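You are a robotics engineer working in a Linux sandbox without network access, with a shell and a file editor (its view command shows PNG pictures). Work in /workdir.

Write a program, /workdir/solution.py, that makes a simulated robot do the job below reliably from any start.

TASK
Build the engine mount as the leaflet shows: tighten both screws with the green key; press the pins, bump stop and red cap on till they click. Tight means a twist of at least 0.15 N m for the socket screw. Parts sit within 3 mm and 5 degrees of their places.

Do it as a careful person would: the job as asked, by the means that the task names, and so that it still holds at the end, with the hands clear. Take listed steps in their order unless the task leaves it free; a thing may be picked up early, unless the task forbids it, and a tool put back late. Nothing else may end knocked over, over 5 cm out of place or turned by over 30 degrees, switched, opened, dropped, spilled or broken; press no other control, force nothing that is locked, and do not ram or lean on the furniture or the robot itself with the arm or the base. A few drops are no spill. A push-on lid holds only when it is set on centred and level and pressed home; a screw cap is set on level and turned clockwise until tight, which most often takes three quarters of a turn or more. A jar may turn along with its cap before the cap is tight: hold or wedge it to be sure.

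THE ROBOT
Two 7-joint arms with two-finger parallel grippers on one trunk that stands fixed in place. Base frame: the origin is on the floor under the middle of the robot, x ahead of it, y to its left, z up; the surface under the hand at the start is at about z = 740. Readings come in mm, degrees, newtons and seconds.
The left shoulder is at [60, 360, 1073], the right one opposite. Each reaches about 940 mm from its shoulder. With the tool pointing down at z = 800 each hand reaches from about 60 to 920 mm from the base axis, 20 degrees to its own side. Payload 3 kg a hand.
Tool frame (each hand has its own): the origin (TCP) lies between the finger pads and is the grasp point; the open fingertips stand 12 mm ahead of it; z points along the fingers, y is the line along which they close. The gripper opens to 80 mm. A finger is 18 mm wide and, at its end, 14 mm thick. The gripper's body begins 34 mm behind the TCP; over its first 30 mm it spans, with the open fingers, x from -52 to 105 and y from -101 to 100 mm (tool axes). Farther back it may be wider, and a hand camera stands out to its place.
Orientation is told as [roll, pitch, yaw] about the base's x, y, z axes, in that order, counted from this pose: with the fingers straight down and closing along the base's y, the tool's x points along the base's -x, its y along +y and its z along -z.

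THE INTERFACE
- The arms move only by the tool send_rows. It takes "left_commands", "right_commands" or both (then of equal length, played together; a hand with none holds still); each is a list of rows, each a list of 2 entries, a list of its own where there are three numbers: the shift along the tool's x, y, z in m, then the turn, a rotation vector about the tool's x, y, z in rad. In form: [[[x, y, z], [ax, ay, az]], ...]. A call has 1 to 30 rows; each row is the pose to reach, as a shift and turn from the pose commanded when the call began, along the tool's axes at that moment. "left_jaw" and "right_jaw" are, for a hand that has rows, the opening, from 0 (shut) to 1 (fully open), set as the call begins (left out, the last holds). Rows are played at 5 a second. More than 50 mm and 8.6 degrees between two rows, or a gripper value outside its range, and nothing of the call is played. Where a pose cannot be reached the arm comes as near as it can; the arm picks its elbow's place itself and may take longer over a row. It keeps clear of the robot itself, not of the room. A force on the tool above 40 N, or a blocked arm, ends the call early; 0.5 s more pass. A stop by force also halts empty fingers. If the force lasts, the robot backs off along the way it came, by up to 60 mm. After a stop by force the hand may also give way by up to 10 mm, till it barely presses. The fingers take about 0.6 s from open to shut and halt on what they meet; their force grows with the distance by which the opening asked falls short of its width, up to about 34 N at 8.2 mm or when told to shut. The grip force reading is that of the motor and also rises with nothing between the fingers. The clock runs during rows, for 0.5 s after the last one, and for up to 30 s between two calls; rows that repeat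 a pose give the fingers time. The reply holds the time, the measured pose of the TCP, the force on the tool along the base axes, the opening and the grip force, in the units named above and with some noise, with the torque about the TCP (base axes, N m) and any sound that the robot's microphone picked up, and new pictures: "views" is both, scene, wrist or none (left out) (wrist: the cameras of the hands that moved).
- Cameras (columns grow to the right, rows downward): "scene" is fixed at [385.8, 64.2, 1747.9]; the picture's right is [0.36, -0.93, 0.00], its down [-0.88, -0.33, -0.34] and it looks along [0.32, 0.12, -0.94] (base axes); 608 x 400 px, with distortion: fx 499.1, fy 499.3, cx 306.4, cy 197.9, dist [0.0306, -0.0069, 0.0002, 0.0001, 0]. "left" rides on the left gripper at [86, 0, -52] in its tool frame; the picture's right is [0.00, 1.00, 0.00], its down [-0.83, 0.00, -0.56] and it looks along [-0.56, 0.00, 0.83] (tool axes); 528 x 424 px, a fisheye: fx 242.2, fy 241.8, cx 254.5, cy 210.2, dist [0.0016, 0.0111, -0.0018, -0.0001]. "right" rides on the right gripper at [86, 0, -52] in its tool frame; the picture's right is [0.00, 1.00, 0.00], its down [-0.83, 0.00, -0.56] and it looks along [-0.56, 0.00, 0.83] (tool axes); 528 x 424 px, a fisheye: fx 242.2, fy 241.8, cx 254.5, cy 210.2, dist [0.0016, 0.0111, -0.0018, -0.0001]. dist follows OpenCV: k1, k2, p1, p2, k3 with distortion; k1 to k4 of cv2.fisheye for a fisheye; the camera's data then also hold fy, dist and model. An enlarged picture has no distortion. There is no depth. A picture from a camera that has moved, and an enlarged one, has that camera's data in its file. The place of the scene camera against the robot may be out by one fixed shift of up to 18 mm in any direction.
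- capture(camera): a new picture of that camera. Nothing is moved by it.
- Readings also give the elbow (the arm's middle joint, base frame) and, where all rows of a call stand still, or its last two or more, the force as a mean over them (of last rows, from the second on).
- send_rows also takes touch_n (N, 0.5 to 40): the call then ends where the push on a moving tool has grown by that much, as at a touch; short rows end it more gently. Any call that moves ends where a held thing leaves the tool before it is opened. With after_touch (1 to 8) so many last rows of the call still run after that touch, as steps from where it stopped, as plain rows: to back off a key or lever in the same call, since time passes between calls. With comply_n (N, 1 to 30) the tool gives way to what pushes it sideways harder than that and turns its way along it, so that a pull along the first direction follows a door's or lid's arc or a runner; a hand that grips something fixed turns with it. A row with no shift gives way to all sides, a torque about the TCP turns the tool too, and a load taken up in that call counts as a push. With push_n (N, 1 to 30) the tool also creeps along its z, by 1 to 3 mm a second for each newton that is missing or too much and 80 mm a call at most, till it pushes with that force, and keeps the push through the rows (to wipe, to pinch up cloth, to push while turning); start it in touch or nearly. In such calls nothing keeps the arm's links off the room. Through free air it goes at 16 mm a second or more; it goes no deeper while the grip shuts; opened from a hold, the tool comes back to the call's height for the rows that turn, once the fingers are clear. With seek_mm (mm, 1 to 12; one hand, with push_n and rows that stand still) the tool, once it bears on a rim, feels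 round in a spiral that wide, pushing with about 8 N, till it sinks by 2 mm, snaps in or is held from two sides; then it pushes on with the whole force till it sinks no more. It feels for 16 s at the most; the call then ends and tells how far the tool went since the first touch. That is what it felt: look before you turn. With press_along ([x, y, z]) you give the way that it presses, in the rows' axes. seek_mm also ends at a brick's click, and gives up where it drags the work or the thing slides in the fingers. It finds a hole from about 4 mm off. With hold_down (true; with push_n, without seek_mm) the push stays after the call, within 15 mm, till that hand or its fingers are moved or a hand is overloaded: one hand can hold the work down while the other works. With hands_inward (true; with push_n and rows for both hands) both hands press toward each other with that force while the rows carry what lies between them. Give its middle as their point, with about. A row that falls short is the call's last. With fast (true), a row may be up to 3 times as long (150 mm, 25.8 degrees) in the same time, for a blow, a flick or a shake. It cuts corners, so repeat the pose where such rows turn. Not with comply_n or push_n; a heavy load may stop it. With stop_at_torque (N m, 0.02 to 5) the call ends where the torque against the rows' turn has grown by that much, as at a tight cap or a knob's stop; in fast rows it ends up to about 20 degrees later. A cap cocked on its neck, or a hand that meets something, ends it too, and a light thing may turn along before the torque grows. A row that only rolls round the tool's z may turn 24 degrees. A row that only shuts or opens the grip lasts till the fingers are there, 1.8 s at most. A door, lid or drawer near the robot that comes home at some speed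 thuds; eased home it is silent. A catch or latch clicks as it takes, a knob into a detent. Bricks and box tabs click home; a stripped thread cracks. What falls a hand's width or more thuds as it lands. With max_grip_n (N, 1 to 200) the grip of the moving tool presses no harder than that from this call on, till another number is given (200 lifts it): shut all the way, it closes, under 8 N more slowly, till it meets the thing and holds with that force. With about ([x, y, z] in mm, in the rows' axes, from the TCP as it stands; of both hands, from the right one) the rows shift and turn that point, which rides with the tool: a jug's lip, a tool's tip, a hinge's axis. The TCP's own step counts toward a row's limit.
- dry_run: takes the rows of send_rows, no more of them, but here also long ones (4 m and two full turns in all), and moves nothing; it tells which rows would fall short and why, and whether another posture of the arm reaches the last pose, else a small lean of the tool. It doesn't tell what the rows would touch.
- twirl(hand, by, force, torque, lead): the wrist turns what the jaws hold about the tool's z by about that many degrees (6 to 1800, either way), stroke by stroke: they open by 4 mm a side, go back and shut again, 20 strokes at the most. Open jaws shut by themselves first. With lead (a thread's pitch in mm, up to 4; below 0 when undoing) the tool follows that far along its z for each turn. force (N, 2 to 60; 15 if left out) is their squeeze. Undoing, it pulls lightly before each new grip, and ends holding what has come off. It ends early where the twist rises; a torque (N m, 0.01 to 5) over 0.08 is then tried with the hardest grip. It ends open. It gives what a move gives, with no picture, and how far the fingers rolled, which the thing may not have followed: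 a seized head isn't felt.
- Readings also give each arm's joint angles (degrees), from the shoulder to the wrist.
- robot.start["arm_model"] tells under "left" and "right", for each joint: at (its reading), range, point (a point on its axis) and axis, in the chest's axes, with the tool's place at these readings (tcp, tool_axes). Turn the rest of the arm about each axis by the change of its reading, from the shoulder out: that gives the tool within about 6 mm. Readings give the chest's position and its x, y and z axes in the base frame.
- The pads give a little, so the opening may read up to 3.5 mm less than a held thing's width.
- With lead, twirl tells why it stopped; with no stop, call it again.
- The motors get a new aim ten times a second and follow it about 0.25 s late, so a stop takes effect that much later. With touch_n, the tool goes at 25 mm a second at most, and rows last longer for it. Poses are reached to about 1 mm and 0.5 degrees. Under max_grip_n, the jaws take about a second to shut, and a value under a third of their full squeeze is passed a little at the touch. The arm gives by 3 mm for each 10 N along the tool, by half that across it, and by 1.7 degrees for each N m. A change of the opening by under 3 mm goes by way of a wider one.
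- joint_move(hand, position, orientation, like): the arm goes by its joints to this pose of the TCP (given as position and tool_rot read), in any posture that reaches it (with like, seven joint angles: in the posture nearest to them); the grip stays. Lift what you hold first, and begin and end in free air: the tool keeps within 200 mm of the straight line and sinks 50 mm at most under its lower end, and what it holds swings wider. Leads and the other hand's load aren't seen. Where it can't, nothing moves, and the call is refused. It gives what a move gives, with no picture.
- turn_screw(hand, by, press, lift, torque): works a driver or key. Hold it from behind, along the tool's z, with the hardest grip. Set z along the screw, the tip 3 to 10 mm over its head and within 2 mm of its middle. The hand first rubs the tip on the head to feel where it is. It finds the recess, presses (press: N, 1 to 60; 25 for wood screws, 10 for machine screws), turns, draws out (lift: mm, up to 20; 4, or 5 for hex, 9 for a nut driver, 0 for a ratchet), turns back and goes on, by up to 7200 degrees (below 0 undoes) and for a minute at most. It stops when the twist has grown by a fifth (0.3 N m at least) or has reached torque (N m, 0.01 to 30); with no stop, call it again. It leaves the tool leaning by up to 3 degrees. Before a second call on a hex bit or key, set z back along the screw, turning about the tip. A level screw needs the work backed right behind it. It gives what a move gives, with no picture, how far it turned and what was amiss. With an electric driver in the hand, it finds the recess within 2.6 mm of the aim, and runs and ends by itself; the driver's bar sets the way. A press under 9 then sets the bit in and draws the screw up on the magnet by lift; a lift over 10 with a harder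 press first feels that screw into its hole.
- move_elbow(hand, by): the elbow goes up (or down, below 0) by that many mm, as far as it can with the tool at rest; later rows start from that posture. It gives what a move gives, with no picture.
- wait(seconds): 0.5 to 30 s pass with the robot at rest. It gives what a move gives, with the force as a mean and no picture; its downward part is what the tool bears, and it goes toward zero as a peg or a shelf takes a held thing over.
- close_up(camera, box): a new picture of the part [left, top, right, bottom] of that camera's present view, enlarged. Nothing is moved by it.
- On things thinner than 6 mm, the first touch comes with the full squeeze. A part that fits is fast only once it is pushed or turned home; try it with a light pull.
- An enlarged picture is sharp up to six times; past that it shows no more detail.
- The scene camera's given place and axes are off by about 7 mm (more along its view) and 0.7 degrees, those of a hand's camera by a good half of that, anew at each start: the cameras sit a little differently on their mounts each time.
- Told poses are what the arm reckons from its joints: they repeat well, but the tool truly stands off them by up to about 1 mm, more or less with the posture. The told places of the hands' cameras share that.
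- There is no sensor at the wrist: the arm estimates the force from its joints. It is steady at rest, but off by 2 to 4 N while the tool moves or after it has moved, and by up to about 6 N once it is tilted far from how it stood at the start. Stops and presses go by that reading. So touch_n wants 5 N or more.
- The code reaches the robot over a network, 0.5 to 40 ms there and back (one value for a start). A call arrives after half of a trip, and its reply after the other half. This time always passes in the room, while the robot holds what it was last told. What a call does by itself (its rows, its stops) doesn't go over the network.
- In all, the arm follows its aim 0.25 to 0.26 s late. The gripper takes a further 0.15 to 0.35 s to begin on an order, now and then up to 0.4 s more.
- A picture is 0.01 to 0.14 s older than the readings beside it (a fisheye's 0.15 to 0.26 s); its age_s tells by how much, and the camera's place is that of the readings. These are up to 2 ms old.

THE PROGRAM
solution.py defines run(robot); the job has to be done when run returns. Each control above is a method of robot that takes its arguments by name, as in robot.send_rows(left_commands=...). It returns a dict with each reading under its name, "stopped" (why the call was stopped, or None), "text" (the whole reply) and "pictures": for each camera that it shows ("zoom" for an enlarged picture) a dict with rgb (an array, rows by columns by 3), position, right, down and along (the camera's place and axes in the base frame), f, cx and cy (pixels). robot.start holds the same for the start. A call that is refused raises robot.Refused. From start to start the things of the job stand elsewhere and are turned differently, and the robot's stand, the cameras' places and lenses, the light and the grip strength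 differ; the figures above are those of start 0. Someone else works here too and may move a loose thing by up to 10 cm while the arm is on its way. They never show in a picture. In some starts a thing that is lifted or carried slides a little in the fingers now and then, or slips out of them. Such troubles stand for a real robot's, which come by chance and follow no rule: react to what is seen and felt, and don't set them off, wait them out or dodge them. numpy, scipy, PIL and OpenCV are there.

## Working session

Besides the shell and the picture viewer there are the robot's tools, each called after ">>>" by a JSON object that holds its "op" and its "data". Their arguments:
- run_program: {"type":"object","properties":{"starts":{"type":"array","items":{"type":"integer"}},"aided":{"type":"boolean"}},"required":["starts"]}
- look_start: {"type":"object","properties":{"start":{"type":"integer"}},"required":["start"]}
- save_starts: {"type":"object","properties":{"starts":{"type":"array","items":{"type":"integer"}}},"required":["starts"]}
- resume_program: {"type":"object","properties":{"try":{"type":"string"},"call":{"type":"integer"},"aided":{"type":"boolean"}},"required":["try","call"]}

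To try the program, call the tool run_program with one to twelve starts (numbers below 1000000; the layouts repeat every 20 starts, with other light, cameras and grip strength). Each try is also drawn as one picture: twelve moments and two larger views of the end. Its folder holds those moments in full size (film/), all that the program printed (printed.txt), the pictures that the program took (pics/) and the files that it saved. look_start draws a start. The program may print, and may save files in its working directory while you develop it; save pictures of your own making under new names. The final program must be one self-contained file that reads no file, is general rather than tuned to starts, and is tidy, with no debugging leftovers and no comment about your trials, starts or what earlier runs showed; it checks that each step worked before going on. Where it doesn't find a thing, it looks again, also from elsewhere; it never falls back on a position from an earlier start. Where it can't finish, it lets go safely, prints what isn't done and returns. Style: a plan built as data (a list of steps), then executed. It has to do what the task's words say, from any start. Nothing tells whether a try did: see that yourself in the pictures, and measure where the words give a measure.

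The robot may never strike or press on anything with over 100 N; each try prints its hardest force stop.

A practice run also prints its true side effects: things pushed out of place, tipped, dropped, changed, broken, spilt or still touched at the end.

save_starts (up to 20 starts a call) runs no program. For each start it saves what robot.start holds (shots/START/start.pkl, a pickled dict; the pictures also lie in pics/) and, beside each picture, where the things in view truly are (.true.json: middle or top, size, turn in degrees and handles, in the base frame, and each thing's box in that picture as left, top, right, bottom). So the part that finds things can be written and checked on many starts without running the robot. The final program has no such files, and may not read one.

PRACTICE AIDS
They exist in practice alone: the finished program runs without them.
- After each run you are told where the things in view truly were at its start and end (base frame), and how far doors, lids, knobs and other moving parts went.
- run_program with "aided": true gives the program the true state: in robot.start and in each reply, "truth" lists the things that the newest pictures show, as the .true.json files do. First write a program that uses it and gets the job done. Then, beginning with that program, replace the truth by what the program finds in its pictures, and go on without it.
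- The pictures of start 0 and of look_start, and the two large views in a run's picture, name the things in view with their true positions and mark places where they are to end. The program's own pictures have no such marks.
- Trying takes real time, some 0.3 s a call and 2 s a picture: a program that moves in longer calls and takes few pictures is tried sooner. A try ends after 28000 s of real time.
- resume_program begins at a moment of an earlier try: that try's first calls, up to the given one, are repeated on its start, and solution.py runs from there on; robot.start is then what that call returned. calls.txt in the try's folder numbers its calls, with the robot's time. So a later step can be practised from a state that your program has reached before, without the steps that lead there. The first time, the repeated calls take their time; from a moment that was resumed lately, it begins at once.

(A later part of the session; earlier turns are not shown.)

```bash
cd /workdir && cat src/40_hand.py src/45_plan.py
```

```text
# ---------------------------------------------------------------- the hands

class Hand:
    """One arm with its gripper and camera.

    aim is the commanded TCP; load is the thing in the fingers, hold the grip on it and held its pose in the tool's frame.
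    """

    def __init__(self, robot, side):
        self.robot, self.side, self.reply = robot, side, robot.start
        self.aim, self.aim_axes = self.tcp, self.axes
        self.heading = self.lean = None
        self.read_attitude(180)
        self.mount, self.finger_offset, self.table_tint = np.zeros(6), np.zeros(3), None
        self.load = self.hold = self.held = None
        self.sounds, self.asides = [], [0, 12, -12]
        first = Picture(robot.start["pictures"][side])
        self.lens = first.data
        self.camera_place = (first.position - self.tcp) @ self.axes
        self.camera_axes = self.axes.T @ first.axes

    def reading(self, name):
        return np.array(self.reply[f"{self.side}_{name}"], float)

    @property
    def tcp(self):
        return self.reading("position")

    @property
    def axes(self):
        return Rotation.from_euler("xyz", self.reading("tool_rot"), degrees=True).as_matrix() @ np.diag([-1.0, 1, -1])

    @property
    def tool(self):
        return Pose(self.tcp, self.axes)

    @property
    def stance(self):
        return np.array([*self.aim, self.heading, self.lean])

    @property
    def width(self):
        return float(self.reading("width"))

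    @property
    def force(self):
        return self.reading("contact_force")

    @property
    def load_pose(self):
        return self.tool.carrying(self.held)

    def holds(self):
        return self.load is not None and abs(self.width - self.hold.width + 1) < 4

    def tcp_for(self, position, heading=None, lean=None):
        """The TCP at which the held thing is at this place."""
        axes = self.axes if heading is None else tool_axes(heading, self.lean if lean is None else lean)
        return position - axes @ self.held.position

    def play(self, poses, opening=None, **options):
        """Sends (tcp, axes) as rows; tells whether something stopped them."""
        for first in range(0, len(poses), 30):
            batch = poses[first:first + 30]
            rows = [[((tcp - self.aim) @ self.aim_axes / 1000).tolist(),
                     np.radians(rotation_vector(self.aim_axes.T @ axes)).tolist()] for tcp, axes in batch]
            call = {f"{self.side}_commands": rows, **options}
            if opening is not None:
                call[f"{self.side}_jaw"] = float(np.clip(opening / 80, 0, 1))
            self.reply = self.robot.send_rows(**call)
            self.sounds.append(self.reply.get("heard") or "")
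            if self.reply["stopped"]:
                self.take_up(batch)
                return True
            self.aim, self.aim_axes = batch[-1]
        return False

    def take_up(self, poses):
        """Reckons the commanded pose after these rows were stopped."""
        if "on the row's line" in self.reply["stopped"]:
            poses = [(self.aim, self.aim_axes), *poses]
            shares = np.linspace(0, 1, 21)
            between = [(tcp + share * (next_tcp - tcp), axes @ turned(share * rotation_vector(axes.T @ next_axes)))
                       for (tcp, axes), (next_tcp, next_axes) in zip(poses, poses[1:]) for share in shares]
            tcp, axes = self.tcp, self.axes
            self.aim, self.aim_axes = min(between, key=lambda pose: np.linalg.norm(pose[0] - tcp)
                                          + 2 * np.linalg.norm(rotation_vector(pose[1].T @ axes)))
        else:
            self.aim, self.aim_axes = self.tcp, self.axes

    def recentre(self):
        """In free air: draws the reckoned command toward the measured pose, so that errors don't add up."""
        share = np.clip(np.linalg.norm(self.tcp - self.aim) / 2, 0.4, 1)
        self.aim = self.aim + share * (self.tcp - self.aim)
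        self.aim_axes = self.aim_axes @ turned(share * rotation_vector(self.aim_axes.T @ self.axes))

    def follow(self, path, step=40.0, turn=7.0, rest=1, **options):
        """Goes along a path of (x, y, z, heading, lean) at so many mm and degrees a row."""
        path = np.vstack([self.stance, path])
        gaps = np.diff(path, axis=0)
        rows = np.maximum(np.linalg.norm(gaps[:, :3], axis=1) / step, np.linalg.norm(gaps[:, 3:], axis=1) / turn)
        clock = np.concatenate([[0], np.cumsum(rows + 1e-6)])
        ticks = np.linspace(0, clock[-1], int(np.ceil(clock[-1])) + 1)
        points = np.column_stack([np.interp(ticks, clock, column) for column in path.T])
        axes = tool_axes(points[:, 3], points[:, 4])
        slant = rotation_vector(self.aim_axes.T @ axes[0])
        levelling = np.linspace(0, 1, 1 + int(np.ceil((np.linalg.norm(slant) - 0.5) / 6)))[1:]
        poses = [(self.aim, self.aim_axes @ turned(share * slant)) for share in levelling] + list(zip(points[1:, :3], axes[1:]))
        stopped = self.play(poses + poses[-1:] * rest, **options)
        self.heading, self.lean = path[-1, 3:]
        if stopped:
            apart = np.linalg.norm(points[:, :3] - self.tcp, axis=1) + 100 * np.linalg.norm(axes - self.axes, axis=(1, 2))
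            self.read_attitude(points[apart.argmin(), 3])
        return stopped

    def read_attitude(self, near):
        """Sets heading and lean by the commanded axes, counting whole turns from a heading near it."""
        self.heading = near + wrap(bearing(self.aim_axes[:, 0]) - near)
        self.lean = np.degrees(np.arcsin(self.aim_axes[2, 0]))

    def untangle(self, tcp):
        """Goes by the joints to a place, pointing down, in the posture that the arm had at the start."""
        self.reply = self.robot.joint_move(hand=self.side, position=tcp.tolist(), orientation=[0, 0, 0],
                                           like=list(self.robot.start[f"{self.side}_joint angles"]))
        self.aim, self.aim_axes = self.tcp, self.axes
        self.read_attitude(180)

    def move(self, tcp, heading=None, lean=None, **options):
        heading = self.heading if heading is None else heading
        lean = self.lean if lean is None else lean
        return self.follow([[*tcp, heading, lean]], **options)

    def grip(self, opening, rows=4, **options):
        self.play([(self.aim, self.aim_axes)] * rows, opening=opening, **options)

    def turn_load(self, places, headings, **options):
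        """Turns the held thing about the vertical through a place, or through one for each heading."""
        places = np.broadcast_to(places, (len(headings), 3))
        return self.follow([[*self.tcp_for(place, heading), heading, self.lean] for place, heading in zip(places, headings)],
                           **options)

    def lower(self, position, force, straight=False, step=2.5):
        """Lowers the held thing to a place, or straight down to its height, till it meets this force."""
        tcp = self.tcp_for(position)
        path = [at_height(self.tcp, tcp[2])] if straight else [at_height(tcp, self.aim[2]), tcp]
        touched = self.follow([[*point, self.heading, self.lean] for point in path], step, touch_n=force)
        note("lowered", touched, self.load_pose.position - position, hand=self)
        if not self.holds():
            raise Trouble(f"the {self.load.kind.name} slipped out of the fingers")
        return touched

    def feel_in(self, force, reach=3):
        """Presses down and feels round for the way in; if there is none, goes back to where it began."""
        start = self.tcp
        self.play([(self.aim, self.aim_axes)] * 3, push_n=force, seek_mm=reach, press_along=(-UP @ self.aim_axes).tolist())
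        self.aim, self.aim_axes = self.tcp, self.axes
        note("felt", self.tcp - start, hand=self, text=True)
        if self.tcp[2] > start[2] - 0.8 and np.linalg.norm(self.tcp - start) > 2:
            self.follow([[*(place + UP), self.heading, self.lean] for place in (self.tcp, start)], step=3)

    def look(self, points, blocks=()):
        """An enlarged picture of the hand's camera that holds these points, once the arm has settled."""
        self.reply = self.robot.wait(seconds=0.8)
        lens = dict(self.lens, position=self.tcp + self.axes @ self.camera_place)
        lens["right"], lens["down"], lens["along"] = (self.axes @ self.camera_axes).T
        pixels = Picture(lens, self.mount).project(points).reshape(-1, 2)
        size = np.array(self.lens["rgb"].shape[1::-1])
        middle = (pixels.min(0) + pixels.max(0)) / 2
        half = np.maximum(np.ptp(pixels, axis=0) / 2, 30)
        low, high = np.clip(middle - half, 0, size - 30), np.clip(middle + half, 30, size)
        reply = self.robot.close_up(camera=self.side, box=[int(v) for v in (*low, *high)])
        data = dict(reply["pictures"]["zoom"], position=lens["position"])
        return Picture(data, self.mount, [*self.blocks(), *blocks], self.table_tint)

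    def blocks(self):
        """The fingers and the palm as boxes, a little enlarged."""
        tool, half = self.tool.at(self.finger_offset), self.width / 2
        boxes = [((-10, half - 1.2, -7), (10, half + 15, 12.5)), ((-11.5, half + 7, -34), (11.5, half + 26, -5)),
                 ((-20, 0, -100), (20, 103, -32))]
        return [(tool, *np.sort(np.array(box) * [1, way, 1], axis=0)) for box in boxes for way in (1, -1)]


class Sighting:
    """A picture of the thing in a hand, and the poses that it may have there, about the middle of the grip."""

    def __init__(self, hand, hiding=()):
        kind = hand.load.kind
        self.hand, self.picture = hand, hand.look(Thing(kind, hand.load_pose).frame(9), hiding)
        self.pivot = Pose(hand.load_pose.outward([*hand.hold.place, (hand.hold.tip + kind.height) / 2]), spin(hand.heading))
        self.inner = self.pivot.relative(hand.load_pose)
        self.shape = placed(kind.shape, self.inner)
        self.turns = [self.pivot.spun(turn) for turn in (np.arange(-3, 3.1, 0.75) if kind is ARM else (0,))]
        self.looseness = np.array([0.5, 3 if kind is ARM else 0.3, 1]) * (kind.period > 0)

    def fit(self, poses, shifts, step, doubt, prior):
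        pose = search(self.shape, [self.picture], poses, shifts, step)
        pose, _ = refine(self.shape, [self.picture], pose, doubt, 1.0, prior)
        return pose, agreement(self.shape, self.picture, pose)

    def shifted(self, reach):
        return self.fit(self.turns, grid([reach, 1.2, 0], 0.2, self.pivot.axes), 0.45, [2, 1, 0, *self.looseness], self.pivot)

    def sunk(self):
        shifts = grid([0, 0.8, 5], 0.2, self.pivot.axes) - 3 * UP
        return self.fit(self.turns, shifts, 0.45, [0, 1, 3, *self.looseness], self.pivot)

    def swung(self):
        swings = [self.pivot.changed(np.array([0, 0, 0, 0, angle, 0])) for angle in range(-32, 33, 4)]
        return self.fit(swings, grid([7, 0.8, 7], 0.8, self.pivot.axes), 1.0, [2, 1, 2, *np.maximum(self.looseness, [0, 4, 0])], None)

    def accept(self, pose):
        self.hand.held = self.hand.tool.relative(pose.carrying(self.inner))


# ---------------------------------------------------------------- choosing how to hold things

HEADINGS = np.arange(-90.0, 480.0, 10.0)


def hand_points(opening):
    """Points on the hand's underside, in the tool's frame."""
    half = opening / 2
    finger = [(x, half + y, z) for x in (-8.8, -4.4, 0, 4.4, 8.8) for z, back in ((12, 14), (3, 14.5), (-6, 15))
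              for y in np.linspace(0, back, 4)]
    finger += [(x, half + y, z) for x in (-10, -5, 0, 5, 10) for y, z in ((18, -11), (22, -17), (26, -22))]
    palm = [(x, y, z) for x, z in ((0, -34), (9, -34), (19, -34), (25, -42), (31, -50), (32, -65), (32, -85))
            for y in np.arange(2, 104, 5)]
    box = [(x, y, z) for x, z in ((-28, -41), (-36, -41), (-44, -41), (-53, -41), (-53, -55), (-53, -70), (-53, -85))
           for y in (2, 8, 14, 21)]
    camera = [(x, y, z) for x, z in ((42, -62), (54, -60), (66, -57), (76, -52), (87, -46), (97, -56), (106, -68))
              for y in (3, 9, 16)]
    wrist = [(55 * np.cos(angle), 55 * np.sin(angle), z) for angle in np.linspace(0.1, 3.0, 12) for z in (-100, -130)]
    one_side = np.array(finger + palm + [(-x, y, z) for x, y, z in palm if x] + box + camera + wrist)
    return np.vstack([one_side, one_side * [1, -1, 1]])


def travel_height(kind, grip, lean):
    """The TCP's height at which a held thing passes over all others."""
    return TABLE + 110 + max(grip.point(lean)[2] + kind.peg, 30)


@dataclass
class Bench:
    """What stands on the table: known things, the heights of anything else, and where the bare table shows."""
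    things: list
    clutter: np.ndarray = None
    bare: np.ndarray = None

    def clearance(self, points, without=()):
        """How far these points keep from everything; a gap above something counts threefold."""
        room = 3 * (points[..., 2] - TABLE - self.clutter[cell_of(points)])
        for thing in self.things:
            if thing not in without:
                near = ((np.linalg.norm(points[..., :2] - thing.pose.position[:2], axis=-1) < thing.kind.radius + 15)
                        & (points[..., 2] < thing.pose.position[2] + thing.kind.height + 5))
                room[near] = np.minimum(room[near], thing.clearance(points[near]))
        return room

    def map_clutter(self, pictures):
        self.clutter, self.bare = clutter_map(pictures, self.things)

    def hiding(self, point, without=()):
        """The boxes of the things near a point, which may hide it."""
        return [block for thing in self.things for block in thing.blocks(-0.5)
                if thing not in without and np.linalg.norm((thing.pose.position - point)[:2]) < thing.kind.radius + 110]

    def free_spots(self, thing, near):
        """Places on the bare table with room for a thing, well apart; those nearest to a point come first."""
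        room = CELL * ndimage.distance_transform_edt(self.bare)[::8, ::8]
        cells = CELLS[::8, ::8]
        for other in self.things:
            if other is not thing:
                room = np.minimum(room, other.clearance(cells) - 12)
        cells = cells[(room > thing.kind.size + 15) & (cells[..., 0] > 590) & (cells[..., 0] < 860)]
        while len(cells):
            spot = cells[np.linalg.norm((cells - near)[:, :2], axis=1).argmin()]
            cells = cells[np.linalg.norm(cells - spot, axis=1) > 45]
            for turn in range(0, max(thing.kind.period, 1), 60):
                yield Pose(spot, spin(thing.pose.yaw + turn))


@dataclass
class Stance:
    """A way to hold a thing at a place, and its worth: from 0 (barely possible) to 1 (with room to spare)."""
    side: str
    lean: float
    grip: Grip
    heading: float
    worth: float


def rate(bench, side, thing, tcps, headings, lean, opening, without=(), sweep=0, reserve=1.0):
    """The worth of each heading for a hand that holds a thing from these TCPs and then turns clockwise by sweep.

    reserve scales the least comfort and room that will do.
    """
    rise = np.linspace(0, TABLE + 110 + thing.kind.peg - thing.pose.position[2], 3).clip(0)[:, None, None] * UP
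    turns = np.linspace(0, sweep, 1 + sweep // 15)
    comfort = np.min([ease(side, tcps + rise, headings - turn, lean) for turn in turns], axis=(0, 1))
    within = (comfort > 0.2 * reserve) & (tcps[:, 1] * np.sign(SHOULDER[side][1]) > -260)
    room = np.zeros(len(headings))
    if within.any():
        points = np.concatenate([hand_points(opening - 6 * (turn < sweep))
                                 @ tool_axes(headings[within] - turn, lean).transpose(0, 2, 1)
                                 for turn in turns], axis=1) + tcps[within, None]
        room[within] = bench.clearance(points, without).min(1)
    merits = np.minimum([(comfort - 0.2 * reserve) / 1.6, (room - 1.5 * reserve) / 4.5], 1)
    worth = 0.65 * merits.min(0) + 0.26 * merits.mean(0) + 0.02 * comfort + 0.002 * np.minimum(room, 15)
    return np.where(merits.min(0) > 0, worth, 0)


def stances(bench, thing, play, without=(), period=360, sweep=0):
    """For each hand, lean and grip, the best heading to hold a thing where it is, with so much play a finger."""
    best = {}
    for side, grip, lean in ((side, grip, lean) for side in SHOULDER for grip in thing.kind.grips for lean in grip.leans):
        headings = thing.pose.yaw + grip.turn + period * np.arange(-4, 5) if thing.kind.period else HEADINGS
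        worths = rate(bench, side, thing, grip.tcp(thing.pose, headings, lean), headings, lean, grip.width + 2 * play,
                      without, sweep)
        if worths.max() > 0:
            best[side, lean, grip] = Stance(side, lean, grip, headings[worths.argmax()], worths.max())
    return best


def ways_to_take(bench, thing, without=()):
    return stances(bench, thing, 4, [thing, *without])


def ways_to_set(bench, side, goal, held, width, heading, sweep=0, reserve=1.0):
    """The headings, round about this one, that set a thing so held upright as the goal stands, and their worths."""
    lean, headings = upright_lean(held), heading + np.arange(-360, 361, 10)
    if goal.kind.period:
        turn = goal.pose.yaw - bearing(tool_axes(heading, lean) @ held.axes[:, 0])
        period = 360 if goal.kind is KEY else goal.kind.period
        headings = heading + wrap(turn, period) + period * np.arange(-2, 3)
    tcps = goal.pose.position - tool_axes(headings, lean) @ held.position
    return headings, rate(bench, side, goal, tcps, headings, lean, width + 5, (), sweep, reserve)


@dataclass
class Transfer:
    """A thing's way to a goal with one hand and grip; the fingers let it go so far short of the goal."""
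    worth: float = -1
    thing: Thing = None
    goal: Pose = None
    pick: Stance = None
    place: Stance = None
    short: float = 0


def best_transfer(thing, goal, picks, places):
    pairs = [(picks[key], places[key]) for key in picks if key in places]
    transfers = [Transfer(min(pick.worth, place.worth) + 0.2 * (pick.worth + place.worth) - 0.006 * abs(pick.lean - 20)
                          - pick.grip.drawback, thing, goal, pick, place) for pick, place in pairs]
    return max(transfers, key=lambda transfer: transfer.worth, default=Transfer())


def best_stopover(bench, thing, picks, spots, onward=None):
    """The best transfer of a thing to one of these spots; onward are the stances to which it has to go from there."""
    best = Transfer()
    for spot in itertools.islice(spots, 30 if picks else 0):
        there = ways_to_take(bench, Thing(thing.kind, spot), [thing])
        transfer = best_transfer(thing, spot, picks, there)
        enough = min(0.8, max(pick.worth for pick in picks.values()) - 0.1)
        if onward is not None:
            transfer.worth = min(transfer.worth, best_transfer(thing, spot, there, onward).worth)
            enough = min(enough, max(place.worth for place in onward.values()) - 0.1)
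        best = max(best, transfer, key=lambda transfer: transfer.worth)
        if best.worth > enough:
            break
    return best


def stroke_range(side, tcp, lean):
    """The headings between which a hand turns freely at this place, at most 135 degrees apart."""
    headings = np.arange(-90.0, 480.0, 3.0)
    comfort = np.minimum(ease(side, tcp, headings, lean), ease(side, tcp + 18 * UP, headings, lean))
    for count in range(46, 23, -1):
        least = np.lib.stride_tricks.sliding_window_view(comfort, count).min(1)
        if least.max() > 0.8:
            break
    return headings[least.argmax()], headings[least.argmax() + count - 1], least.max()
```

```bash
cd /workdir && cat src/50_survey.py src/55_fallen.py
```

```text
# ---------------------------------------------------------------- finding things on the table

CELL = 1.5
CELLS = np.stack(np.meshgrid(np.arange(530, 1010, CELL), np.arange(-690, 690, CELL), [TABLE], indexing="ij"), -1)[:, :, 0]


def cell_of(points):
    """Row and column of the table's cell under each point."""
    index = np.round((points[..., :2] - CELLS[0, 0, :2]) / CELL).astype(int)
    return tuple(np.moveaxis(np.clip(index, 0, np.array(CELLS.shape[:2]) - 1), -1, 0))


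def colour_map(pictures, colour, height):
    """For each cell, the share of the pictures that show this colour at this height above it."""
    points = CELLS + height * UP
    seen = [picture.sees(points) for picture in pictures]
    shown = sum(picture.shows(colour, points) * mask for picture, mask in zip(pictures, seen))
    return np.float32(shown / np.maximum(sum(seen), 1))


def candidates(kind, pictures, least, base=0.0):
    """Poses at which the pictures have the colours of this kind, with other colours round it; the best first."""
    reach = int((kind.radius + 10) / CELL)
    offsets = CELL * np.stack(np.mgrid[-reach:reach + 1, -reach:reach + 1], -1)
    layers = {}
    for body in kind.bodies:
        if body.colour:
            layers.setdefault((body.colour, base + body.top), []).append(body)
    maps = {layer: colour_map(pictures, *layer) for layer in layers}
    best, best_yaw = np.zeros(CELLS.shape[:2]), np.zeros(CELLS.shape[:2])
    for yaw in range(0, max(kind.period, 1), 5):
        local = offsets @ spin(yaw)[:2, :2]
        gap = np.min([body.distance(local) for body in kind.bodies], axis=0)
        score = 0
        for layer, bodies in layers.items():
            inside = np.any([(body.distance(local) < -0.5) & (np.linalg.norm(local - body.centre, axis=-1) >= body.hole)
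                             for body in bodies], axis=0)
            around = (gap > 2) & (np.min([body.distance(local) for body in bodies], axis=0) < 8)
            score += cv2.filter2D(maps[layer], -1, inside / inside.sum() - around / around.sum()) / len(layers)
        best_yaw[score > best] = yaw
        best = np.maximum(best, score)
    while best.max() > least:
        cell = np.unravel_index(best.argmax(), best.shape)
        yield Pose(CELLS[cell] + base * UP, spin(wrap(best_yaw[cell], kind.period or 360))), best[cell]
        best[np.linalg.norm(CELLS - CELLS[cell], axis=-1) < max(kind.radius, 15)] = 0


def fit_standing(kind, pictures, pose, reach=3.0):
    """The pose of an upright thing near this one, at the same height, and the share of its edges that show."""
    pictures = sorted(pictures, key=lambda picture: (not picture.sees(pose.position[None])[0],
                                                     np.linalg.norm(picture.position - pose.position)))
    turns = np.arange(-7.5, 7.6, 1.5) if kind.period else (0,)
    step = max(0.6, pixel_size(pictures[0], pose.position))
    pose = search(kind.shape, pictures[:1], [pose.spun(turn) for turn in turns], grid([reach, reach, 0], step), 1.3 * step)
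    return refine(kind.shape, pictures[:None if kind.period else 2], pose, [3, 3, 0, 0, 0, 3 if kind.period else 0], 2 * step)


def fit_leaning(kind, picture, pose):
    """The pose of a thing that stands in a hole here and may lean in it, and the share of its edges that show."""
    leans = [pose.changed(np.array([0, 0, 0, *lean])) for lean in grid([18, 18, 0], 2) if np.linalg.norm(lean) < 19]
    pose = search(kind.shape, [picture], leans, grid([2, 2, 0], 1, pose.axes), 1.5)
    pose = search(kind.shape, [picture], [pose.spun(turn) for turn in range(-12, 13, 2)], grid([2, 2, 1], 0.5, pose.axes), 0.8)
    return refine(kind.shape, [picture], pose, [2, 2, 0.5, 2, 2, 3], 1.5)


def fit_hanging_key(picture, pose, heading):
    """The key's pose between the fingers, where it sinks and swings, and the share of its tip's edges that show."""
    pose = search(handle_shape, [picture], [pose.at(HANDLE * UP)], grid([0.5, 0, 4], 0.25, spin(heading)) - 2 * UP, 0.5)
    pose, _ = refine(handle_shape, [picture], pose, [0, 0, 2, 0, 0, 0])
    swings = [pose.changed(np.array([0, 0, 0, roll, swing, 0]))
              for swing in np.arange(-20, 20, 0.4) for roll in (-1.2, -0.6, 0, 0.6, 1.2)]
    pose = search(tip_shape, [picture], swings, np.zeros((1, 3)), 0.3)
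    pose, share = refine(tip_shape, [picture], pose, [0, 0, 0, 1, 1, 0], 0.6)
    return pose.at(-HANDLE * UP), share


def socket_turn(picture, top):
    """The bearing of a corner of the hexagon socket at this place, from the directions of the edges in it."""
    offsets = grid([3.6, 3.6, 0], 0.08).reshape(91, 91, 3)
    by_y, by_x = np.gradient(cv2.GaussianBlur(picture.sample(picture.project(top + offsets)).mean(-1), (0, 0), 1.3))
    slopes = (by_x + 1j * by_y)[np.linalg.norm(offsets, axis=-1) < 3.3]
    return np.angle(-(np.abs(slopes) ** 2 * np.exp(6j * np.angle(slopes))).sum(), deg=True) / 6


def clutter_map(pictures, things):
    """Heights of what stands on the table besides these things, and where the bare table shows.

    Its height is not known: it counts as 50 mm high, or as a board that leans back if it runs out of view.
    """
    blocks = [block for thing in things for block in thing.blocks(4)]
    seen = [picture.sees(CELLS, blocks) for picture in pictures]
    bare = np.any([mask & (picture.shows("table", CELLS) > 0.5) for picture, mask in zip(pictures, seen)], axis=0)
    taken = ndimage.binary_opening(np.any(seen, axis=0) & ~bare, iterations=2)
    taken &= np.logical_or.accumulate(ndimage.binary_opening(bare, iterations=5), axis=0)
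    board = np.logical_and.accumulate(~ndimage.binary_opening(bare, iterations=3)[::-1], axis=0)[::-1]
    board &= np.logical_or.accumulate(board & taken, axis=0)
    heights = np.where(board, 1.7 * CELL * np.cumsum(board, axis=0), 50 * taken)
    return ndimage.maximum_filter(heights, 5), bare


def fit_camera(pictures, fixture):
    """The correction of a camera's mount with which the fixture's bolts agree in all its pictures."""
    marks = []
    for picture in pictures:
        if picture.sees(fixture.outward(BOLTS)).all():
            poses = [fixture.spun(turn) for turn in np.arange(-9, 9.1, 1.5)]
            pose = search(fixture_shape, [picture], poses, grid([21, 21, 4.5], 1.5) * [1, 1, 2], 1.5)
            for bolt in BOLTS:
                head = search(round_shape(2.2, 1), [picture], [pose.at(bolt)], grid([4, 4, 0], 0.5), 0.7)
                head, share = refine(round_shape(2.2, 1), [picture], head, [2, 2, 0, 0, 0, 0], 0.8)
                if share > 0.7:
                    marks.append((dict(picture.data, rgb=[]), bolt, picture.project(head.position)))
    if len(marks) < 14:
        raise Trouble("the fixture's bolts don't show")

    def misses(guess):
        pose = fixture.changed(np.array([*guess[6:8], 0, 0, 0, guess[8]]))
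        gaps = [Picture(data, guess[:6]).project(pose.outward(bolt)) - pixel for data, bolt, pixel in marks]
        return np.concatenate([*gaps, 0.5 * guess[3:6]])

    best = least_squares(misses, np.zeros(9), loss="cauchy", f_scale=0.7)
    note("camera", len(marks), best.x, np.median(np.abs(best.fun)))
    return best.x[:6]


# ---------------------------------------------------------------- things that have fallen

def edge_maps(pictures, things):
    """For each picture, the steepness of its edges over each cell, and which cells it sees past the movable things."""
    blocks = [block for thing in things if thing.kind.grips for block in thing.blocks(4)]
    seen = np.array([picture.sees(CELLS + 12 * UP, blocks) for picture in pictures])
    return seen * [picture.sample(picture.project(CELLS + 12 * UP), picture.steepness) for picture in pictures], seen


def new_spots(kind, before, after, holes):
    """The places, likeliest for this kind first, where there are edges now that were not there before."""
    growth = after[0] - 1.3 * ndimage.maximum_filter(before[0], (1, 3, 3)) - 0.04
    novelty = np.clip(growth, 0, 0.15).sum(0) / np.maximum(after[1].sum(0), 1.5)
    for hole in holes:
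        novelty[np.linalg.norm((CELLS - hole)[..., :2], axis=-1) < 8] = 0
    novelty = ndimage.gaussian_filter(novelty, (3 + kind.size / 5) / CELL)
    while novelty.max() > 0.01:
        spot = CELLS[np.unravel_index(novelty.argmax(), novelty.shape)]
        yield spot + 10 * UP
        novelty[np.linalg.norm(CELLS - spot, axis=-1) < 18 + kind.size] = 0


def resting(kind, point, yaw, tilt):
    """The pose of a thing that rests on the table with its waist over a point, tilted toward a bearing."""
    pose = Pose(point, spin(yaw) @ turned([0, tilt, 0])).at(-kind.waist * UP)
    return Pose(pose.position + (TABLE - Thing(kind, pose).lowest()) * UP, pose.axes)


def guess_fallen(kind, outlines, point, others):
    """Rough poses, about its waist, of a thing near this point, for each way to rest and each sector of bearings."""
    shape, step = placed(kind.shape, Pose(-kind.waist * UP)), 1.2 + kind.size / 50

    def best(views, poses, shifts):
        places = poses[0].position + shifts
        room = np.min([other.clearance(places * [1, 1, other.kind is not kind]) for other in others], axis=0)
        return search(shape, views, poses, shifts[room >= min(room.max(), 0)], step)

    for tilt in kind.rests:
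        span = 360 if tilt % 180 else max(kind.period, 1)
        for sector, lift in itertools.product(range(0, span, 30), (2, 16, 44)):
            poses = [resting(kind, point, yaw, tilt).at(kind.waist * UP) for yaw in range(sector, min(sector + 30, span), 5)]
            floor = poses[0].position[2]
            pose = best(outlines[:1], poses, grid([12 + kind.size] * 2 + [0], step) + lift * UP)
            ray = outlines[0].picture.position - pose.position
            rises = np.arange(max(floor - pose.position[2] - 1, -16), 20, step)[:, None, None] * ray / ray[2]
            yield best(outlines, [pose], (grid([step, step, 0], step) + rises).reshape(-1, 3))


def fit_fallen(kind, pictures, point, others):
    """A thing that has come to rest somehow near this point, clear of others, and how well it shows (0 to 1).

    The first picture is from overhead.
    """
    shape, step = placed(kind.shape, Pose(-kind.waist * UP)), 1.2 + kind.size / 50
    outlines, fits = [Outlines(picture, point) for picture in pictures], [(0, 0, None)]

    def score(pose, tolerance):
        return np.mean([outline.scores(shape, pose, np.zeros((1, 3)), tolerance) for outline in outlines])

    for pose in sorted(guess_fallen(kind, outlines, point, others), key=lambda pose: -score(pose, step))[:10]:
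        for lean, spacing, tolerance in ((24, 8, step), (8, 4, step / 2), (3, 1.5, 0.5)):
            leans = [pose.changed(np.array([0, 0, 0, *turn])) for turn in grid([lean, lean, 0], spacing)]
            pose = search(shape, outlines, leans, grid([2 * tolerance, 2 * tolerance, 3 * tolerance], tolerance), tolerance)
        pose, _ = refine(shape, pictures, pose, [2, 2, 2, 4, 4, 4 * (kind.period > 0)], step / 2)
        share = 0.7 * score(pose, 0.5) + 0.3 * np.mean([agreement(shape, picture, pose) for picture in pictures])
        length = sum(len(shape(pose.inward(picture.position))) for picture in pictures)
        thing = Thing(kind, pose.at(-kind.waist * UP))
        if thing.lowest() > TABLE - 3.5:
            fits.append(((share - 0.3) * np.sqrt(length), share, thing))
    _, share, thing = max(fits, key=lambda fit: fit[0])
    return thing, share


def as_it_lies(thing):
    """A fallen thing as an upright one of a kind of its own, with its origin under its waist and its top toward x."""
    kind, pose, usual = thing.kind, thing.pose, min(thing.kind.grips, key=lambda grip: grip.width)
    top, waist = pose.axes[:, 2], pose.outward(kind.waist * UP)
    yaw = bearing(pose.spun(usual.turn).axes[:, 1]) - 90 if kind.period else bearing(top)
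    yaw += 180 * (kind is KEY and abs(wrap(yaw - bearing(top))) > 90)
    pitch = np.degrees(np.arctan2(top @ spin(yaw)[:, 0], top[2]))
    pitch -= wrap(pitch, 90) * (abs(wrap(pitch, 90)) < 6)
    depth = min(waist[2] - thing.lowest(), 8)
    frame = Pose(waist - depth * UP, spin(yaw))
    grips = [Grip(usual.width, tip, turn, 0.1 * (tip - 1), leans=range(-35, 55, 5)) for tip in (1, 3) for turn in (0, 180)]
    if abs(pitch - 90) < 20 and not kind.period:
        middle = (kind.height - kind.peg) / 2 - kind.waist
        grips += [Grip(kind.height + kind.peg, 1, turn, 0.4, (middle, aside), range(-10, 30, 10))
                  for turn in (90, 270) for aside in (0, -4.5, 4.5)]
    corners = frame.inward([*thing.frame(0), *pose.outward(4 * CUBE - kind.peg * UP)])
    low, high = corners.min(0), corners.max(0)
    body = Body(high[2], (high - low)[:2] / 2, centre=(high + low)[:2] / 2, low=low[2])
    squared = Pose(depth * UP, turned([0, pitch, 0])).at(-kind.waist * UP).spun(-usual.turn)
    period = 360 if kind.period or pitch % 180 else 0
    return Thing(Kind(kind.name, placed(kind.shape, frame.relative(pose)), [body], period, tuple(grips), inner=squared), frame)


def regarded(held, kind, other):
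    """The pose of a held thing of a fallen kind, as one of another kind."""
    held = held.carrying(kind.inner)
    return held.carrying(other.inner.inverse()) if other.inner else held


def best_turnover(bench, fallen, goals):
    """The best transfer by which a fallen thing comes to stand, or to lie, like one of these things."""
    best, picks = Transfer(), ways_to_take(bench, fallen).values()
    for goal, pick in itertools.product(goals, picks):
        tool = Pose(pick.grip.tcp(fallen.pose, pick.heading, pick.lean), tool_axes(pick.heading, pick.lean))
        held = regarded(tool.relative(Pose(fallen.pose.position, spin(pick.heading - pick.grip.turn))), fallen.kind, goal.kind)
        lean = upright_lean(held)
        if abs(held.axes[1, 2]) > 0.4 or not -50 < lean < 60 or pick.worth < best.worth:
            continue
        for short in np.arange(0, max(goal.kind.peg - 3, 7), 2):
            raised = Thing(goal.kind, goal.pose.at(short * UP))
            headings, worths = ways_to_set(bench, pick.side, raised, held, pick.grip.width, 180)
            worth = min(pick.worth, worths.max()) * (1 - pick.grip.drawback - 0.03 * short - 0.001 * abs(lean - 10))
            if worth > max(best.worth, 0):
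                place = replace(pick, lean=lean, heading=headings[worths.argmax()], worth=worths.max())
                best = Transfer(worth, fallen, goal, pick, place, short)
    return best
```

```bash
cd /workdir && sed -n 1,400p src/60_job.py
```

```text
# ---------------------------------------------------------------- the job

@dataclass(eq=False)
class Seat:
    """Where a part goes, in the fixture's frame.

    marks show the way, as (shape, place from the seat). The part goes in by depth, finish brings it home, and the
    fingers let it go so far short of its seat. inner shows the seat itself where the mark is only its mouth.
    """
    name: str
    kind: Kind
    place: np.ndarray
    marks: list
    depth: float
    finish: object
    short: float = 0
    inner: object = None


class Job:
    def __init__(self, robot):
        self.robot, self.hands = robot, {side: Hand(robot, side) for side in SHOULDER}
        self.bench, self.fitted, self.holes = Bench([]), {}, []
        self.fixture = self.tray = self.stand = self.key_home = self.first_edges = None

    def loose(self, *kinds):
        return [thing for thing in self.bench.things if thing.kind in kinds and thing not in self.fitted.values()]

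    def wanted(self, kind):
        """How many things of a kind have to stand ready."""
        return (kind is KEY) + sum(seat.kind is kind and seat.name not in self.fitted for seat in SEATS)

    def empty_holes(self):
        return [hole for hole in self.holes
                if all(np.linalg.norm((thing.pose.position - hole)[:2]) > 10 for thing in self.loose(KEY, *PARTS))]

    def key_holder(self):
        return next((hand for hand in self.hands.values() if hand.load and hand.load.kind is KEY), None)

    def standing_key(self):
        if not self.loose(KEY):
            raise Trouble("the key is not in sight")
        return self.loose(KEY)[0]

    # ------------------------------------------------------------ moving about

    def park(self, hand):
        home = np.array([430, np.sign(SHOULDER[hand.side][1]) * 460, 1040, 180, 0])
        if np.linalg.norm(hand.aim - home[:3]) > 3:
            try:
                self.sweep(hand, home, TABLE + 160)
            except Trouble:
                hand.move(at_height(hand.tcp, home[2]))
                hand.untangle(home[:3])

    def sweep(self, hand, goal, height, **options):
        """Goes up to a height if the hand is lower, and over to (x, y, z, heading, lean)."""
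        if hand.aim[2] < height - 1 and hand.move(at_height(hand.aim, height), step=25):
            raise Trouble("the hand was stopped on its way up")
        if hand.follow(route(hand.side, hand.stance, goal, hand.load is not None), **options):
            raise Trouble("the hand was stopped on its way")
        if np.linalg.norm(hand.tcp - hand.aim) > 2.5:
            note("OFF AIM", goal, hand.tcp - hand.aim, rotation_vector(hand.axes @ hand.aim_axes.T), hand=hand, text=True)
        if "out of reach" not in hand.reply["text"]:
            hand.recentre()
        elif np.linalg.norm(hand.tcp - hand.aim) > 4:
            raise Trouble("the arm doesn't reach that far")

    def travel(self, hand, tcp, heading, lean, height=TABLE + 140, **options):
        """Brings a hand over a place, with the other one out of its way, and down to it."""
        for other in self.hands.values():
            if other is not hand:
                self.park(other)
        self.sweep(hand, [*tcp[:2], max(tcp[2], height), heading, lean], height, **options)
        if tcp[2] < height and hand.move(tcp, step=20, touch_n=15):
            raise Trouble("the hand was stopped on its way down")

    def look_down_on(self, hand, point, heading, lean, reach=14, beside=(0, 0, 0)):
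        """A picture of a point from as nearly overhead, or so far beside that, as the empty hand gets.

        The hand turns and leans as little as it may from this heading and lean.
        """
        share, turn, tilt = np.array(list(itertools.product((1, 0.8, 0.6, 0.3, 0, -0.5, -1), range(-90, 91, 15), (0, 10, 20, 30)))).T
        axes = tool_axes(heading + turn, tilt)
        tcps = at_height(point + beside, max(TABLE + 140, point[2] + 45)) - share[:, None] * (axes @ hand.camera_place) * [1, 1, 0]
        room = self.bench.clearance(hand_points(80) @ axes.transpose(0, 2, 1) + tcps[:, None]).min(1)
        comfort = np.minimum(ease(hand.side, tcps, heading + turn, tilt), 0.8)
        best = np.argmax(1.5 * share + 3 * comfort + np.minimum(room, 10) - (np.abs(turn) + np.abs(tilt - lean)) / 100)
        self.travel(hand, tcps[best], heading + turn[best], tilt[best], opening=80)
        return hand.look(point + reach * CUBE)

    # ------------------------------------------------------------ looking round

    def overview(self):
        """Pictures of the whole table by each hand."""
        pictures = {}
        for side, hand in self.hands.items():
            pictures[side] = []
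            for y in np.sign(SHOULDER[side][1]) * np.array([470, 280, 90]):
                self.travel(hand, np.array([700, y, 1010]), 180, 0, opening=80, rest=2)
                pictures[side].append(hand.look([[x, y + dy, TABLE] for x in (560, 950) for dy in (-190, 190)]))
            if hand.table_tint is None:
                hand.table_tint = np.median([tint(picture.rgb) for picture in pictures[side]], axis=(0, 1, 2))
        return pictures

    def corrected(self, pictures):
        return [Picture(picture.data, self.hands[side].mount, picture.blocks, self.hands[side].table_tint)
                for side in pictures for picture in pictures[side]]

    def calibrate(self, hand, fixture):
        """Finds how the camera sits on the hand, and where the fingers truly meet."""
        offset = fixture.position - SHOULDER[hand.side]
        inward, way = bearing(offset) + 180, np.sign(SHOULDER[hand.side][1])
        pictures = []
        for turn, lean, back, aside in ((0, -15, 70, 0), (-70, 0, 90, 70), (0, 10, 150, 0), (0, 0, 70, -110),
                                        (80, 0, 70, -60), (150, 12, 70, 0)):
            reach = min(np.hypot(*offset[:2]) - back, 790 - back)
            tcp = at_height(SHOULDER[hand.side] + spin(inward + 180) @ [reach, way * aside, 0], 935)
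            self.travel(hand, tcp, inward - way * turn, lean, rest=2)
            pictures.append(hand.look(Thing(FIXTURE, fixture).frame(6)))
        hand.mount = fit_camera(pictures, fixture)
        hand.grip(0)
        picture = hand.look(hand.tool.outward(14 * CUBE))
        picture.blocks = []
        pose = search(finger_shape, [picture], [hand.tool], grid([0, 4, 0], 0.2, hand.axes), 0.3)
        pose, share = refine(finger_shape, [picture], pose, [0, 2, 0, 0, 0, 0], 0.5)
        hand.finger_offset = hand.tool.inward(pose.position) * (share > 0.35)
        note("fingers", hand.finger_offset, share)
        hand.grip(80)

    def find(self, kind, pictures, count, base=0.0, bearing_one_of=None):
        """The likeliest things of a kind that stand free of the known ones, and under one of these points if any."""
        rated = []
        free = ((pose, likeness) for pose, likeness in candidates(kind, pictures, 0.35, base)
                if all(thing.clearance(pose.position[None])[0] > 0 for thing in self.bench.things)
                and (bearing_one_of is None or Thing(kind, pose).clearance(bearing_one_of).min() <= 0))
        for pose, likeness in itertools.islice(free, 60):
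            pose, share = fit_standing(kind, pictures, pose)
            rated = sorted([*rated, (np.sqrt(likeness) * share, Thing(kind, pose))], key=lambda entry: -entry[0])
            if len(rated) >= count and rated[count - 1][0] > 0.8 * np.sqrt(likeness):
                break
        note("found", kind.name, len(rated), *(f"{rating:.2f}{thing.pose.position[:2]}" for rating, thing in rated[:count + 1]))
        things = [thing for rating, thing in rated[:count] if rating > 0.25]
        self.bench.things += things
        return things

    def set_out(self):
        """Calibrates both hands on the fixture, and finds the workplace and all parts."""
        overview = self.overview()
        rough, _ = next(candidates(FIXTURE, self.corrected(overview), 0.4), (None, 0))
        if rough is None:
            raise Trouble("the fixture is not in sight")
        for hand in reversed(self.hands.values()):
            self.calibrate(hand, rough)
        pictures = self.corrected(overview)
        self.bench.things = []
        stops = np.reshape([pose.position - UP for pose, _ in candidates(STOP, pictures, 0.35, 16)], (-1, 3))
        found = [self.find(FIXTURE, pictures, 1), len(stops) and self.find(TRAY, pictures, 1, 0, stops),
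                 self.find(KEY, pictures, 1, 4)]
        if not all(found):
            raise Trouble("the fixture, the tray or the key is not in sight")
        self.fixture, self.tray, key = (things[0] for things in found)
        label = [sum(picture.shows("yellow", self.fixture.pose.outward([[[x, 0, 20]]])).sum() for picture in pictures)
                 for x in (-22, 22)]
        self.fixture.pose = self.fixture.pose.spun(180 * (label[1] > label[0]))
        self.stand = Thing(STAND, fit_standing(STAND, pictures, key.pose.at(-4 * UP))[0])
        self.key_home = Pose(self.stand.pose.outward(4 * UP), key.pose.axes)
        self.survey(pictures)
        self.first_edges = edge_maps(pictures, self.bench.things)

    def survey(self, pictures):
        """Finds the parts that are not fitted yet, and what else is on the table."""
        self.bench.things = [self.fixture, self.tray, self.stand, *self.loose(KEY), *self.fitted.values()]
        for kind in PARTS:
            if self.wanted(kind) and not kind.peg:
                self.find(kind, pictures, self.wanted(kind))
        if self.wanted(STOP):
            self.survey_tray()
        self.bench.map_clutter(pictures)
        note("clutter", bench=self.bench)

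    def survey_tray(self):
        hand = self.hands["left" if self.tray.pose.position[1] > 0 else "right"]
        pictures = []
        for ahead in (75, 5):
            self.travel(hand, at_height(self.tray.pose.position + [ahead, 0, 0], 885), 180, 0, rest=2)
            pictures.append(hand.look(self.tray.frame(0)[:8], self.tray.blocks(-0.5)))
        holes = [self.tray.pose.at(hole) for hole in TRAY_HOLES]
        for kind in filter(self.wanted, (STOP, SCREW, PIN)):
            fits = sorted(((*fit_standing(kind, pictures, hole), hole) for hole in holes), key=lambda entry: -entry[1])
            note("tray", kind.name, *(f"{share:.2f}{pose.position[:2]}" for pose, share, hole in fits[:3]))
            for pose, share, hole in fits[:self.wanted(kind)]:
                if share > 0.25:
                    self.bench.things.append(Thing(kind, pose))
                    holes = [other for other in holes if other is not hole]
        self.holes = self.holes or [thing.pose.position.copy() for thing in self.loose(STOP, SCREW, PIN)]

    # ------------------------------------------------------------ taking things and setting them down

    def grasp(self, thing, stance):
        """Looks at a thing from close by, grips it and measures how it lies in the fingers."""
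        hand, kind, grip = self.hands[stance.side], thing.kind, stance.grip

        def holding_point(pose, heading):
            return grip.tcp(pose, heading, stance.lean) - tool_axes(heading, stance.lean) @ hand.finger_offset

        above = holding_point(thing.pose, stance.heading) + 40 * UP
        self.travel(hand, above, stance.heading, stance.lean, travel_height(kind, grip, stance.lean), opening=grip.width + 8)
        self.bench.things.remove(thing)
        hiding = self.bench.hiding(thing.pose.position)
        picture = hand.look(thing.frame(7), hiding)
        if kind is KEY:
            pose, share = fit_leaning(kind, picture, thing.pose)
        elif kind.inner:
            pose = search(kind.shape, [Outlines(picture, thing.pose.position)], [thing.pose], grid([3, 3, 0], 0.25), 0.6)
            share = agreement(kind.shape, picture, pose)
        else:
            pose, share = fit_standing(kind, [picture], thing.pose, 5)
        note("pick", kind.name, stance, pose.position, pose.position - thing.pose.position, share, pose.tilt, show=(picture, kind.shape, pose))
        if agreement(kind.shape, picture, pose) < (0.25 if kind.inner else 0.4):
            raise Trouble(f"the {kind.name} is no longer where it was")
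        heading = stance.heading + wrap(pose.yaw - thing.pose.yaw)
        thing.pose = Pose(pose.position, spin(pose.yaw if kind.period else heading - grip.turn))
        tcp = holding_point(pose, heading)
        hand.move(at_height(tcp, above[2] - 10), heading)
        if hand.move(tcp, step=5, touch_n=10) and hand.tcp[2] > tcp[2] + 2.5:
            raise Trouble(f"the fingers met something beside the {kind.name}")
        hand.load, hand.hold, hand.held = thing, grip, hand.tool.relative(thing.pose)
        hand.grip(0, 5)
        note("gripped", hand=hand)
        if not hand.holds():
            hand.load = None
            hand.grip(grip.width + 8)
            raise Trouble(f"the fingers missed the {kind.name}")
        if pose.tilt > 2:
            hand.move(holding_point(thing.pose, heading), step=4)
            hand.held = hand.tool.relative(thing.pose)
        hand.held.position[1] += hand.finger_offset[1] - hand.held.outward(grip.point(stance.lean))[1]
        if kind is not KEY:
            sighting = Sighting(hand, hiding)
            pose, share = sighting.shifted(3)
            note("reference", sighting.pivot.inward(pose.position), share, show=(sighting.picture, sighting.shape, pose), state=hand)
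            if share > 0.35:
                sighting.accept(pose)

    def pick(self, thing, stance):
        """Grips a thing and draws it free."""
        hand = self.hands[stance.side]
        self.grasp(thing, stance)
        way_out = self.way_out(thing)
        if way_out.any() and hand.move(hand.aim + way_out, step=5):
            raise Trouble(f"the {thing.kind.name} didn't come free")

    def way_out(self, thing):
        """The shift that draws a thing out of its hole, or from under what overhangs it."""
        if thing.pose.position[2] > TABLE + 1:
            return (STAND_TOP if thing.kind is KEY else thing.kind.peg) * UP
        roofs, shifts = [self.stand, *self.loose(KEY), *self.fitted.values()], grid([32, 32, 0], 4)
        shifts = shifts[np.linalg.norm(shifts, axis=1).argsort()]
        room = np.min([other.clearance(thing.rim() + shifts[:, None]) for other in roofs], axis=(0, 2))
        shift = shifts[(room > 2).argmax()]
        return shift + UP * shift.any()

    def check_load(self, hand):
        """Measures how the held thing lies in the fingers; tells whether it has slid."""
        if not hand.holds():
            raise Trouble(f"the {hand.load.kind.name} slipped out of the fingers")
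        if hand.load.kind is KEY:
            return self.check_key(hand)
        sighting = Sighting(hand)
        (firm, firm_share), (sunk, sunk_share), (swung, swung_share) = sighting.shifted(1.2), sighting.sunk(), sighting.swung()
        pose = firm
        if swung_share > max(firm_share, sunk_share) + 0.25:
            pose = swung
        elif sunk.position[2] < firm.position[2] - 1.6 and sunk_share > firm_share - 0.03:
            pose = sunk
        change = sighting.pivot.relative(pose)
        note("in hand", "SLID" * (pose is not firm), change.position, rotation_vector(change.axes), firm_share, sunk_share, swung_share, show=(sighting.picture, sighting.shape, pose), state=hand)
        sighting.accept(pose)
        return pose is not firm

    def check_key(self, hand):
        """Measures how the key hangs in the fingers, from beside its place if the tip doesn't stand out there."""
        before, start, fits = hand.load_pose, hand.aim, []
        for aside in hand.asides:
            if aside or fits:
                hand.move(start + aside * hand.axes[:, 1], step=6)
            picture = hand.look(Thing(KEY, hand.load_pose).frame(12))
            pose, share = fit_hanging_key(picture, hand.load_pose, hand.heading)
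            note("in hand", aside, (pose.position - hand.load_pose.position) @ spin(hand.heading), pose.tilt, share, show=(picture, key_shape, pose), state=hand)
            fits.append((share, aside, hand.tool.relative(pose)))
            if share > 0.8:
                break
        share, aside, held = max(fits, key=lambda fit: fit[0])
        hand.asides.sort(key=lambda other: other != aside)
        if share > 0.45:
            hand.held = held
        return hand.load_pose.tilt > before.tilt + 4

    def stance_for_load(self, hand, goal, heading, sweep=0):
        """The heading and lean with which the held thing is set upright at its goal, near this heading if it may."""
        kind = hand.load.kind
        headings, worths = ways_to_set(self.bench, hand.side, Thing(kind, goal), hand.held, hand.hold.width, heading, sweep, 0.1)
        if not worths.any():
            raise Trouble(f"the {kind.name} can't be set there as it lies in the fingers")
        return headings[np.where(worths > 0, worths - np.abs(headings - heading) / 60, -np.inf).argmax()], upright_lean(hand.held)

    def bring(self, hand, goal, heading, above, sweep=0):
        """Carries the held thing to so far above its goal, upright and lined up."""
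        height, lean = travel_height(hand.load.kind, hand.hold, hand.lean), upright_lean(hand.held)
        for _ in range(4):
            self.travel(hand, hand.tcp_for(goal.position + (above + 15) * UP, heading, lean), heading, lean, height)
            slid = self.check_load(hand)
            before = heading
            heading, lean = self.stance_for_load(hand, goal, heading, sweep)
            if not slid and abs(heading - before) < 15:
                break
        if hand.move(hand.tcp_for(goal.position + above * UP, heading, lean), heading, lean, step=6, turn=3, touch_n=12):
            raise Trouble(f"the {hand.load.kind.name} was stopped on its way down")

    def let_go(self, hand):
        """Opens the fingers as far as there is room, and draws them up."""
        hand.load.pose = Pose(hand.load_pose.position, spin(hand.load_pose.yaw))
        roomy = [opening for opening in hand.hold.width + np.array([8, 11, 14])
                 if self.bench.clearance(hand.tool.outward(hand_points(opening))).min() > 1.5]
        hand.grip(max(roomy, default=hand.hold.width + 5))
        note("let go", hand=hand)
        self.bench.things.append(hand.load)
        hand.load = None
        if hand.move(hand.aim + 45 * UP, step=6):
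            raise Trouble("the fingers caught on their way up")

    def set_down(self, hand, goal, heading, short=0.0):
        """Sets the held thing on the table or into a hole, and lets it go so far short of that."""
        thing, raised = hand.load, goal.at(short * UP)
        depth = STAND_TOP - 4 if thing.kind is KEY else thing.kind.peg
        self.bring(hand, raised, heading, max(depth - short, 0) + 3)
        self.slide_home(hand, raised, beyond=0 if short else 6)
        self.let_go(hand)
        if short or thing.kind is not KEY:
            thing.pose.position[2] = goal.position[2]

    def carry(self, transfer):
        note("carry", transfer.thing.kind.name, transfer.worth, transfer.goal.position, transfer.pick, transfer.place)
        self.pick(transfer.thing, transfer.pick)
        self.set_down(self.hands[transfer.pick.side], transfer.goal, transfer.place.heading)

    def move_aside(self, thing):
        """Moves a part to a free spot in front of the fixture, or the key to an empty hole; tells whether there was a way."""
        spots = self.bench.free_spots(thing, (thing.pose.position + self.fixture.pose.position) / 2 - [120, 0, 0])
        if thing.kind is KEY:
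            spots = [Pose(hole - SCREW.peg * UP, thing.pose.axes) for hole in self.empty_holes()]
        transfer = best_stopover(self.bench, thing, ways_to_take(self.bench, thing), spots)
        if transfer.thing:
            self.carry(transfer)
        return transfer.thing is not None

    def make_room(self):
        """Moves aside the parts that the finished mount would hem in."""
        mount = [Thing(seat.kind, self.fixture.pose.at(seat.place)) for seat in SEATS if seat.kind in (ARM, PIN, STOP)]
        for thing in self.loose(RING, PLATE, CAP):
            if mount[0].clearance(thing.rim()).min() < 110:
                later = replace(self.bench, things=self.bench.things + mount[:None if thing.kind is CAP else 1])
                worth = max((pick.worth for pick in ways_to_take(later, thing, self.loose(ARM)).values()), default=0)
                note("room", thing.kind.name, thing.pose.position, worth, mount[0].clearance(thing.rim()).min())
                if worth < 0.5 or mount[0].clearance(thing.rim()).min() < 3:
                    self.move_aside(thing)

    # ------------------------------------------------------------ fitting parts

    def choose(self, kind, goal, places):
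        """The transfer of a loose part to its seat, nearest part first; parts are moved first if there is no good one."""
        for _ in range(4):
            loose = sorted(self.loose(kind), key=lambda thing: np.linalg.norm(thing.pose.position - goal.position))
            if not loose:
                raise Trouble(f"no {kind.name} is in sight")
            picks = {thing: ways_to_take(self.bench, thing) for thing in loose}
            direct = [best_transfer(thing, goal, picks[thing], places) for thing in loose]
            best = max(direct, key=lambda transfer: min(transfer.worth, 0.4))
            note("choose", kind.name, *(transfer.worth for transfer in direct), best.pick, best.place)
            if best.worth >= 0.4 or (kind.peg and best.thing):
                return best
            stopovers = [best_stopover(self.bench, thing, picks[thing], self.bench.free_spots(thing, goal.position - [130, 0, 0]), places)
                         for thing in loose if not kind.peg]
            stopover = max(stopovers, key=lambda transfer: transfer.worth, default=Transfer())
            if stopover.worth > best.worth + 0.25:
                self.carry(stopover)
            elif best.thing:
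                return best
            elif not any(self.move_aside(other) for thing in loose for other in self.loose(RING, BUSH, ARM, PLATE, CAP, KEY)
                         if other is not thing and other.clearance(thing.rim()).min() < 90
                         and ways_to_take(self.bench, thing, [other])):
                break
        raise Trouble(f"the hands find no way to bring a {kind.name} to its seat")

    def sight(self, hand, seat, goal, stance):
        """Where a seat's mouth and the seat itself are, by its marks."""
        places, shifts = [], []
```

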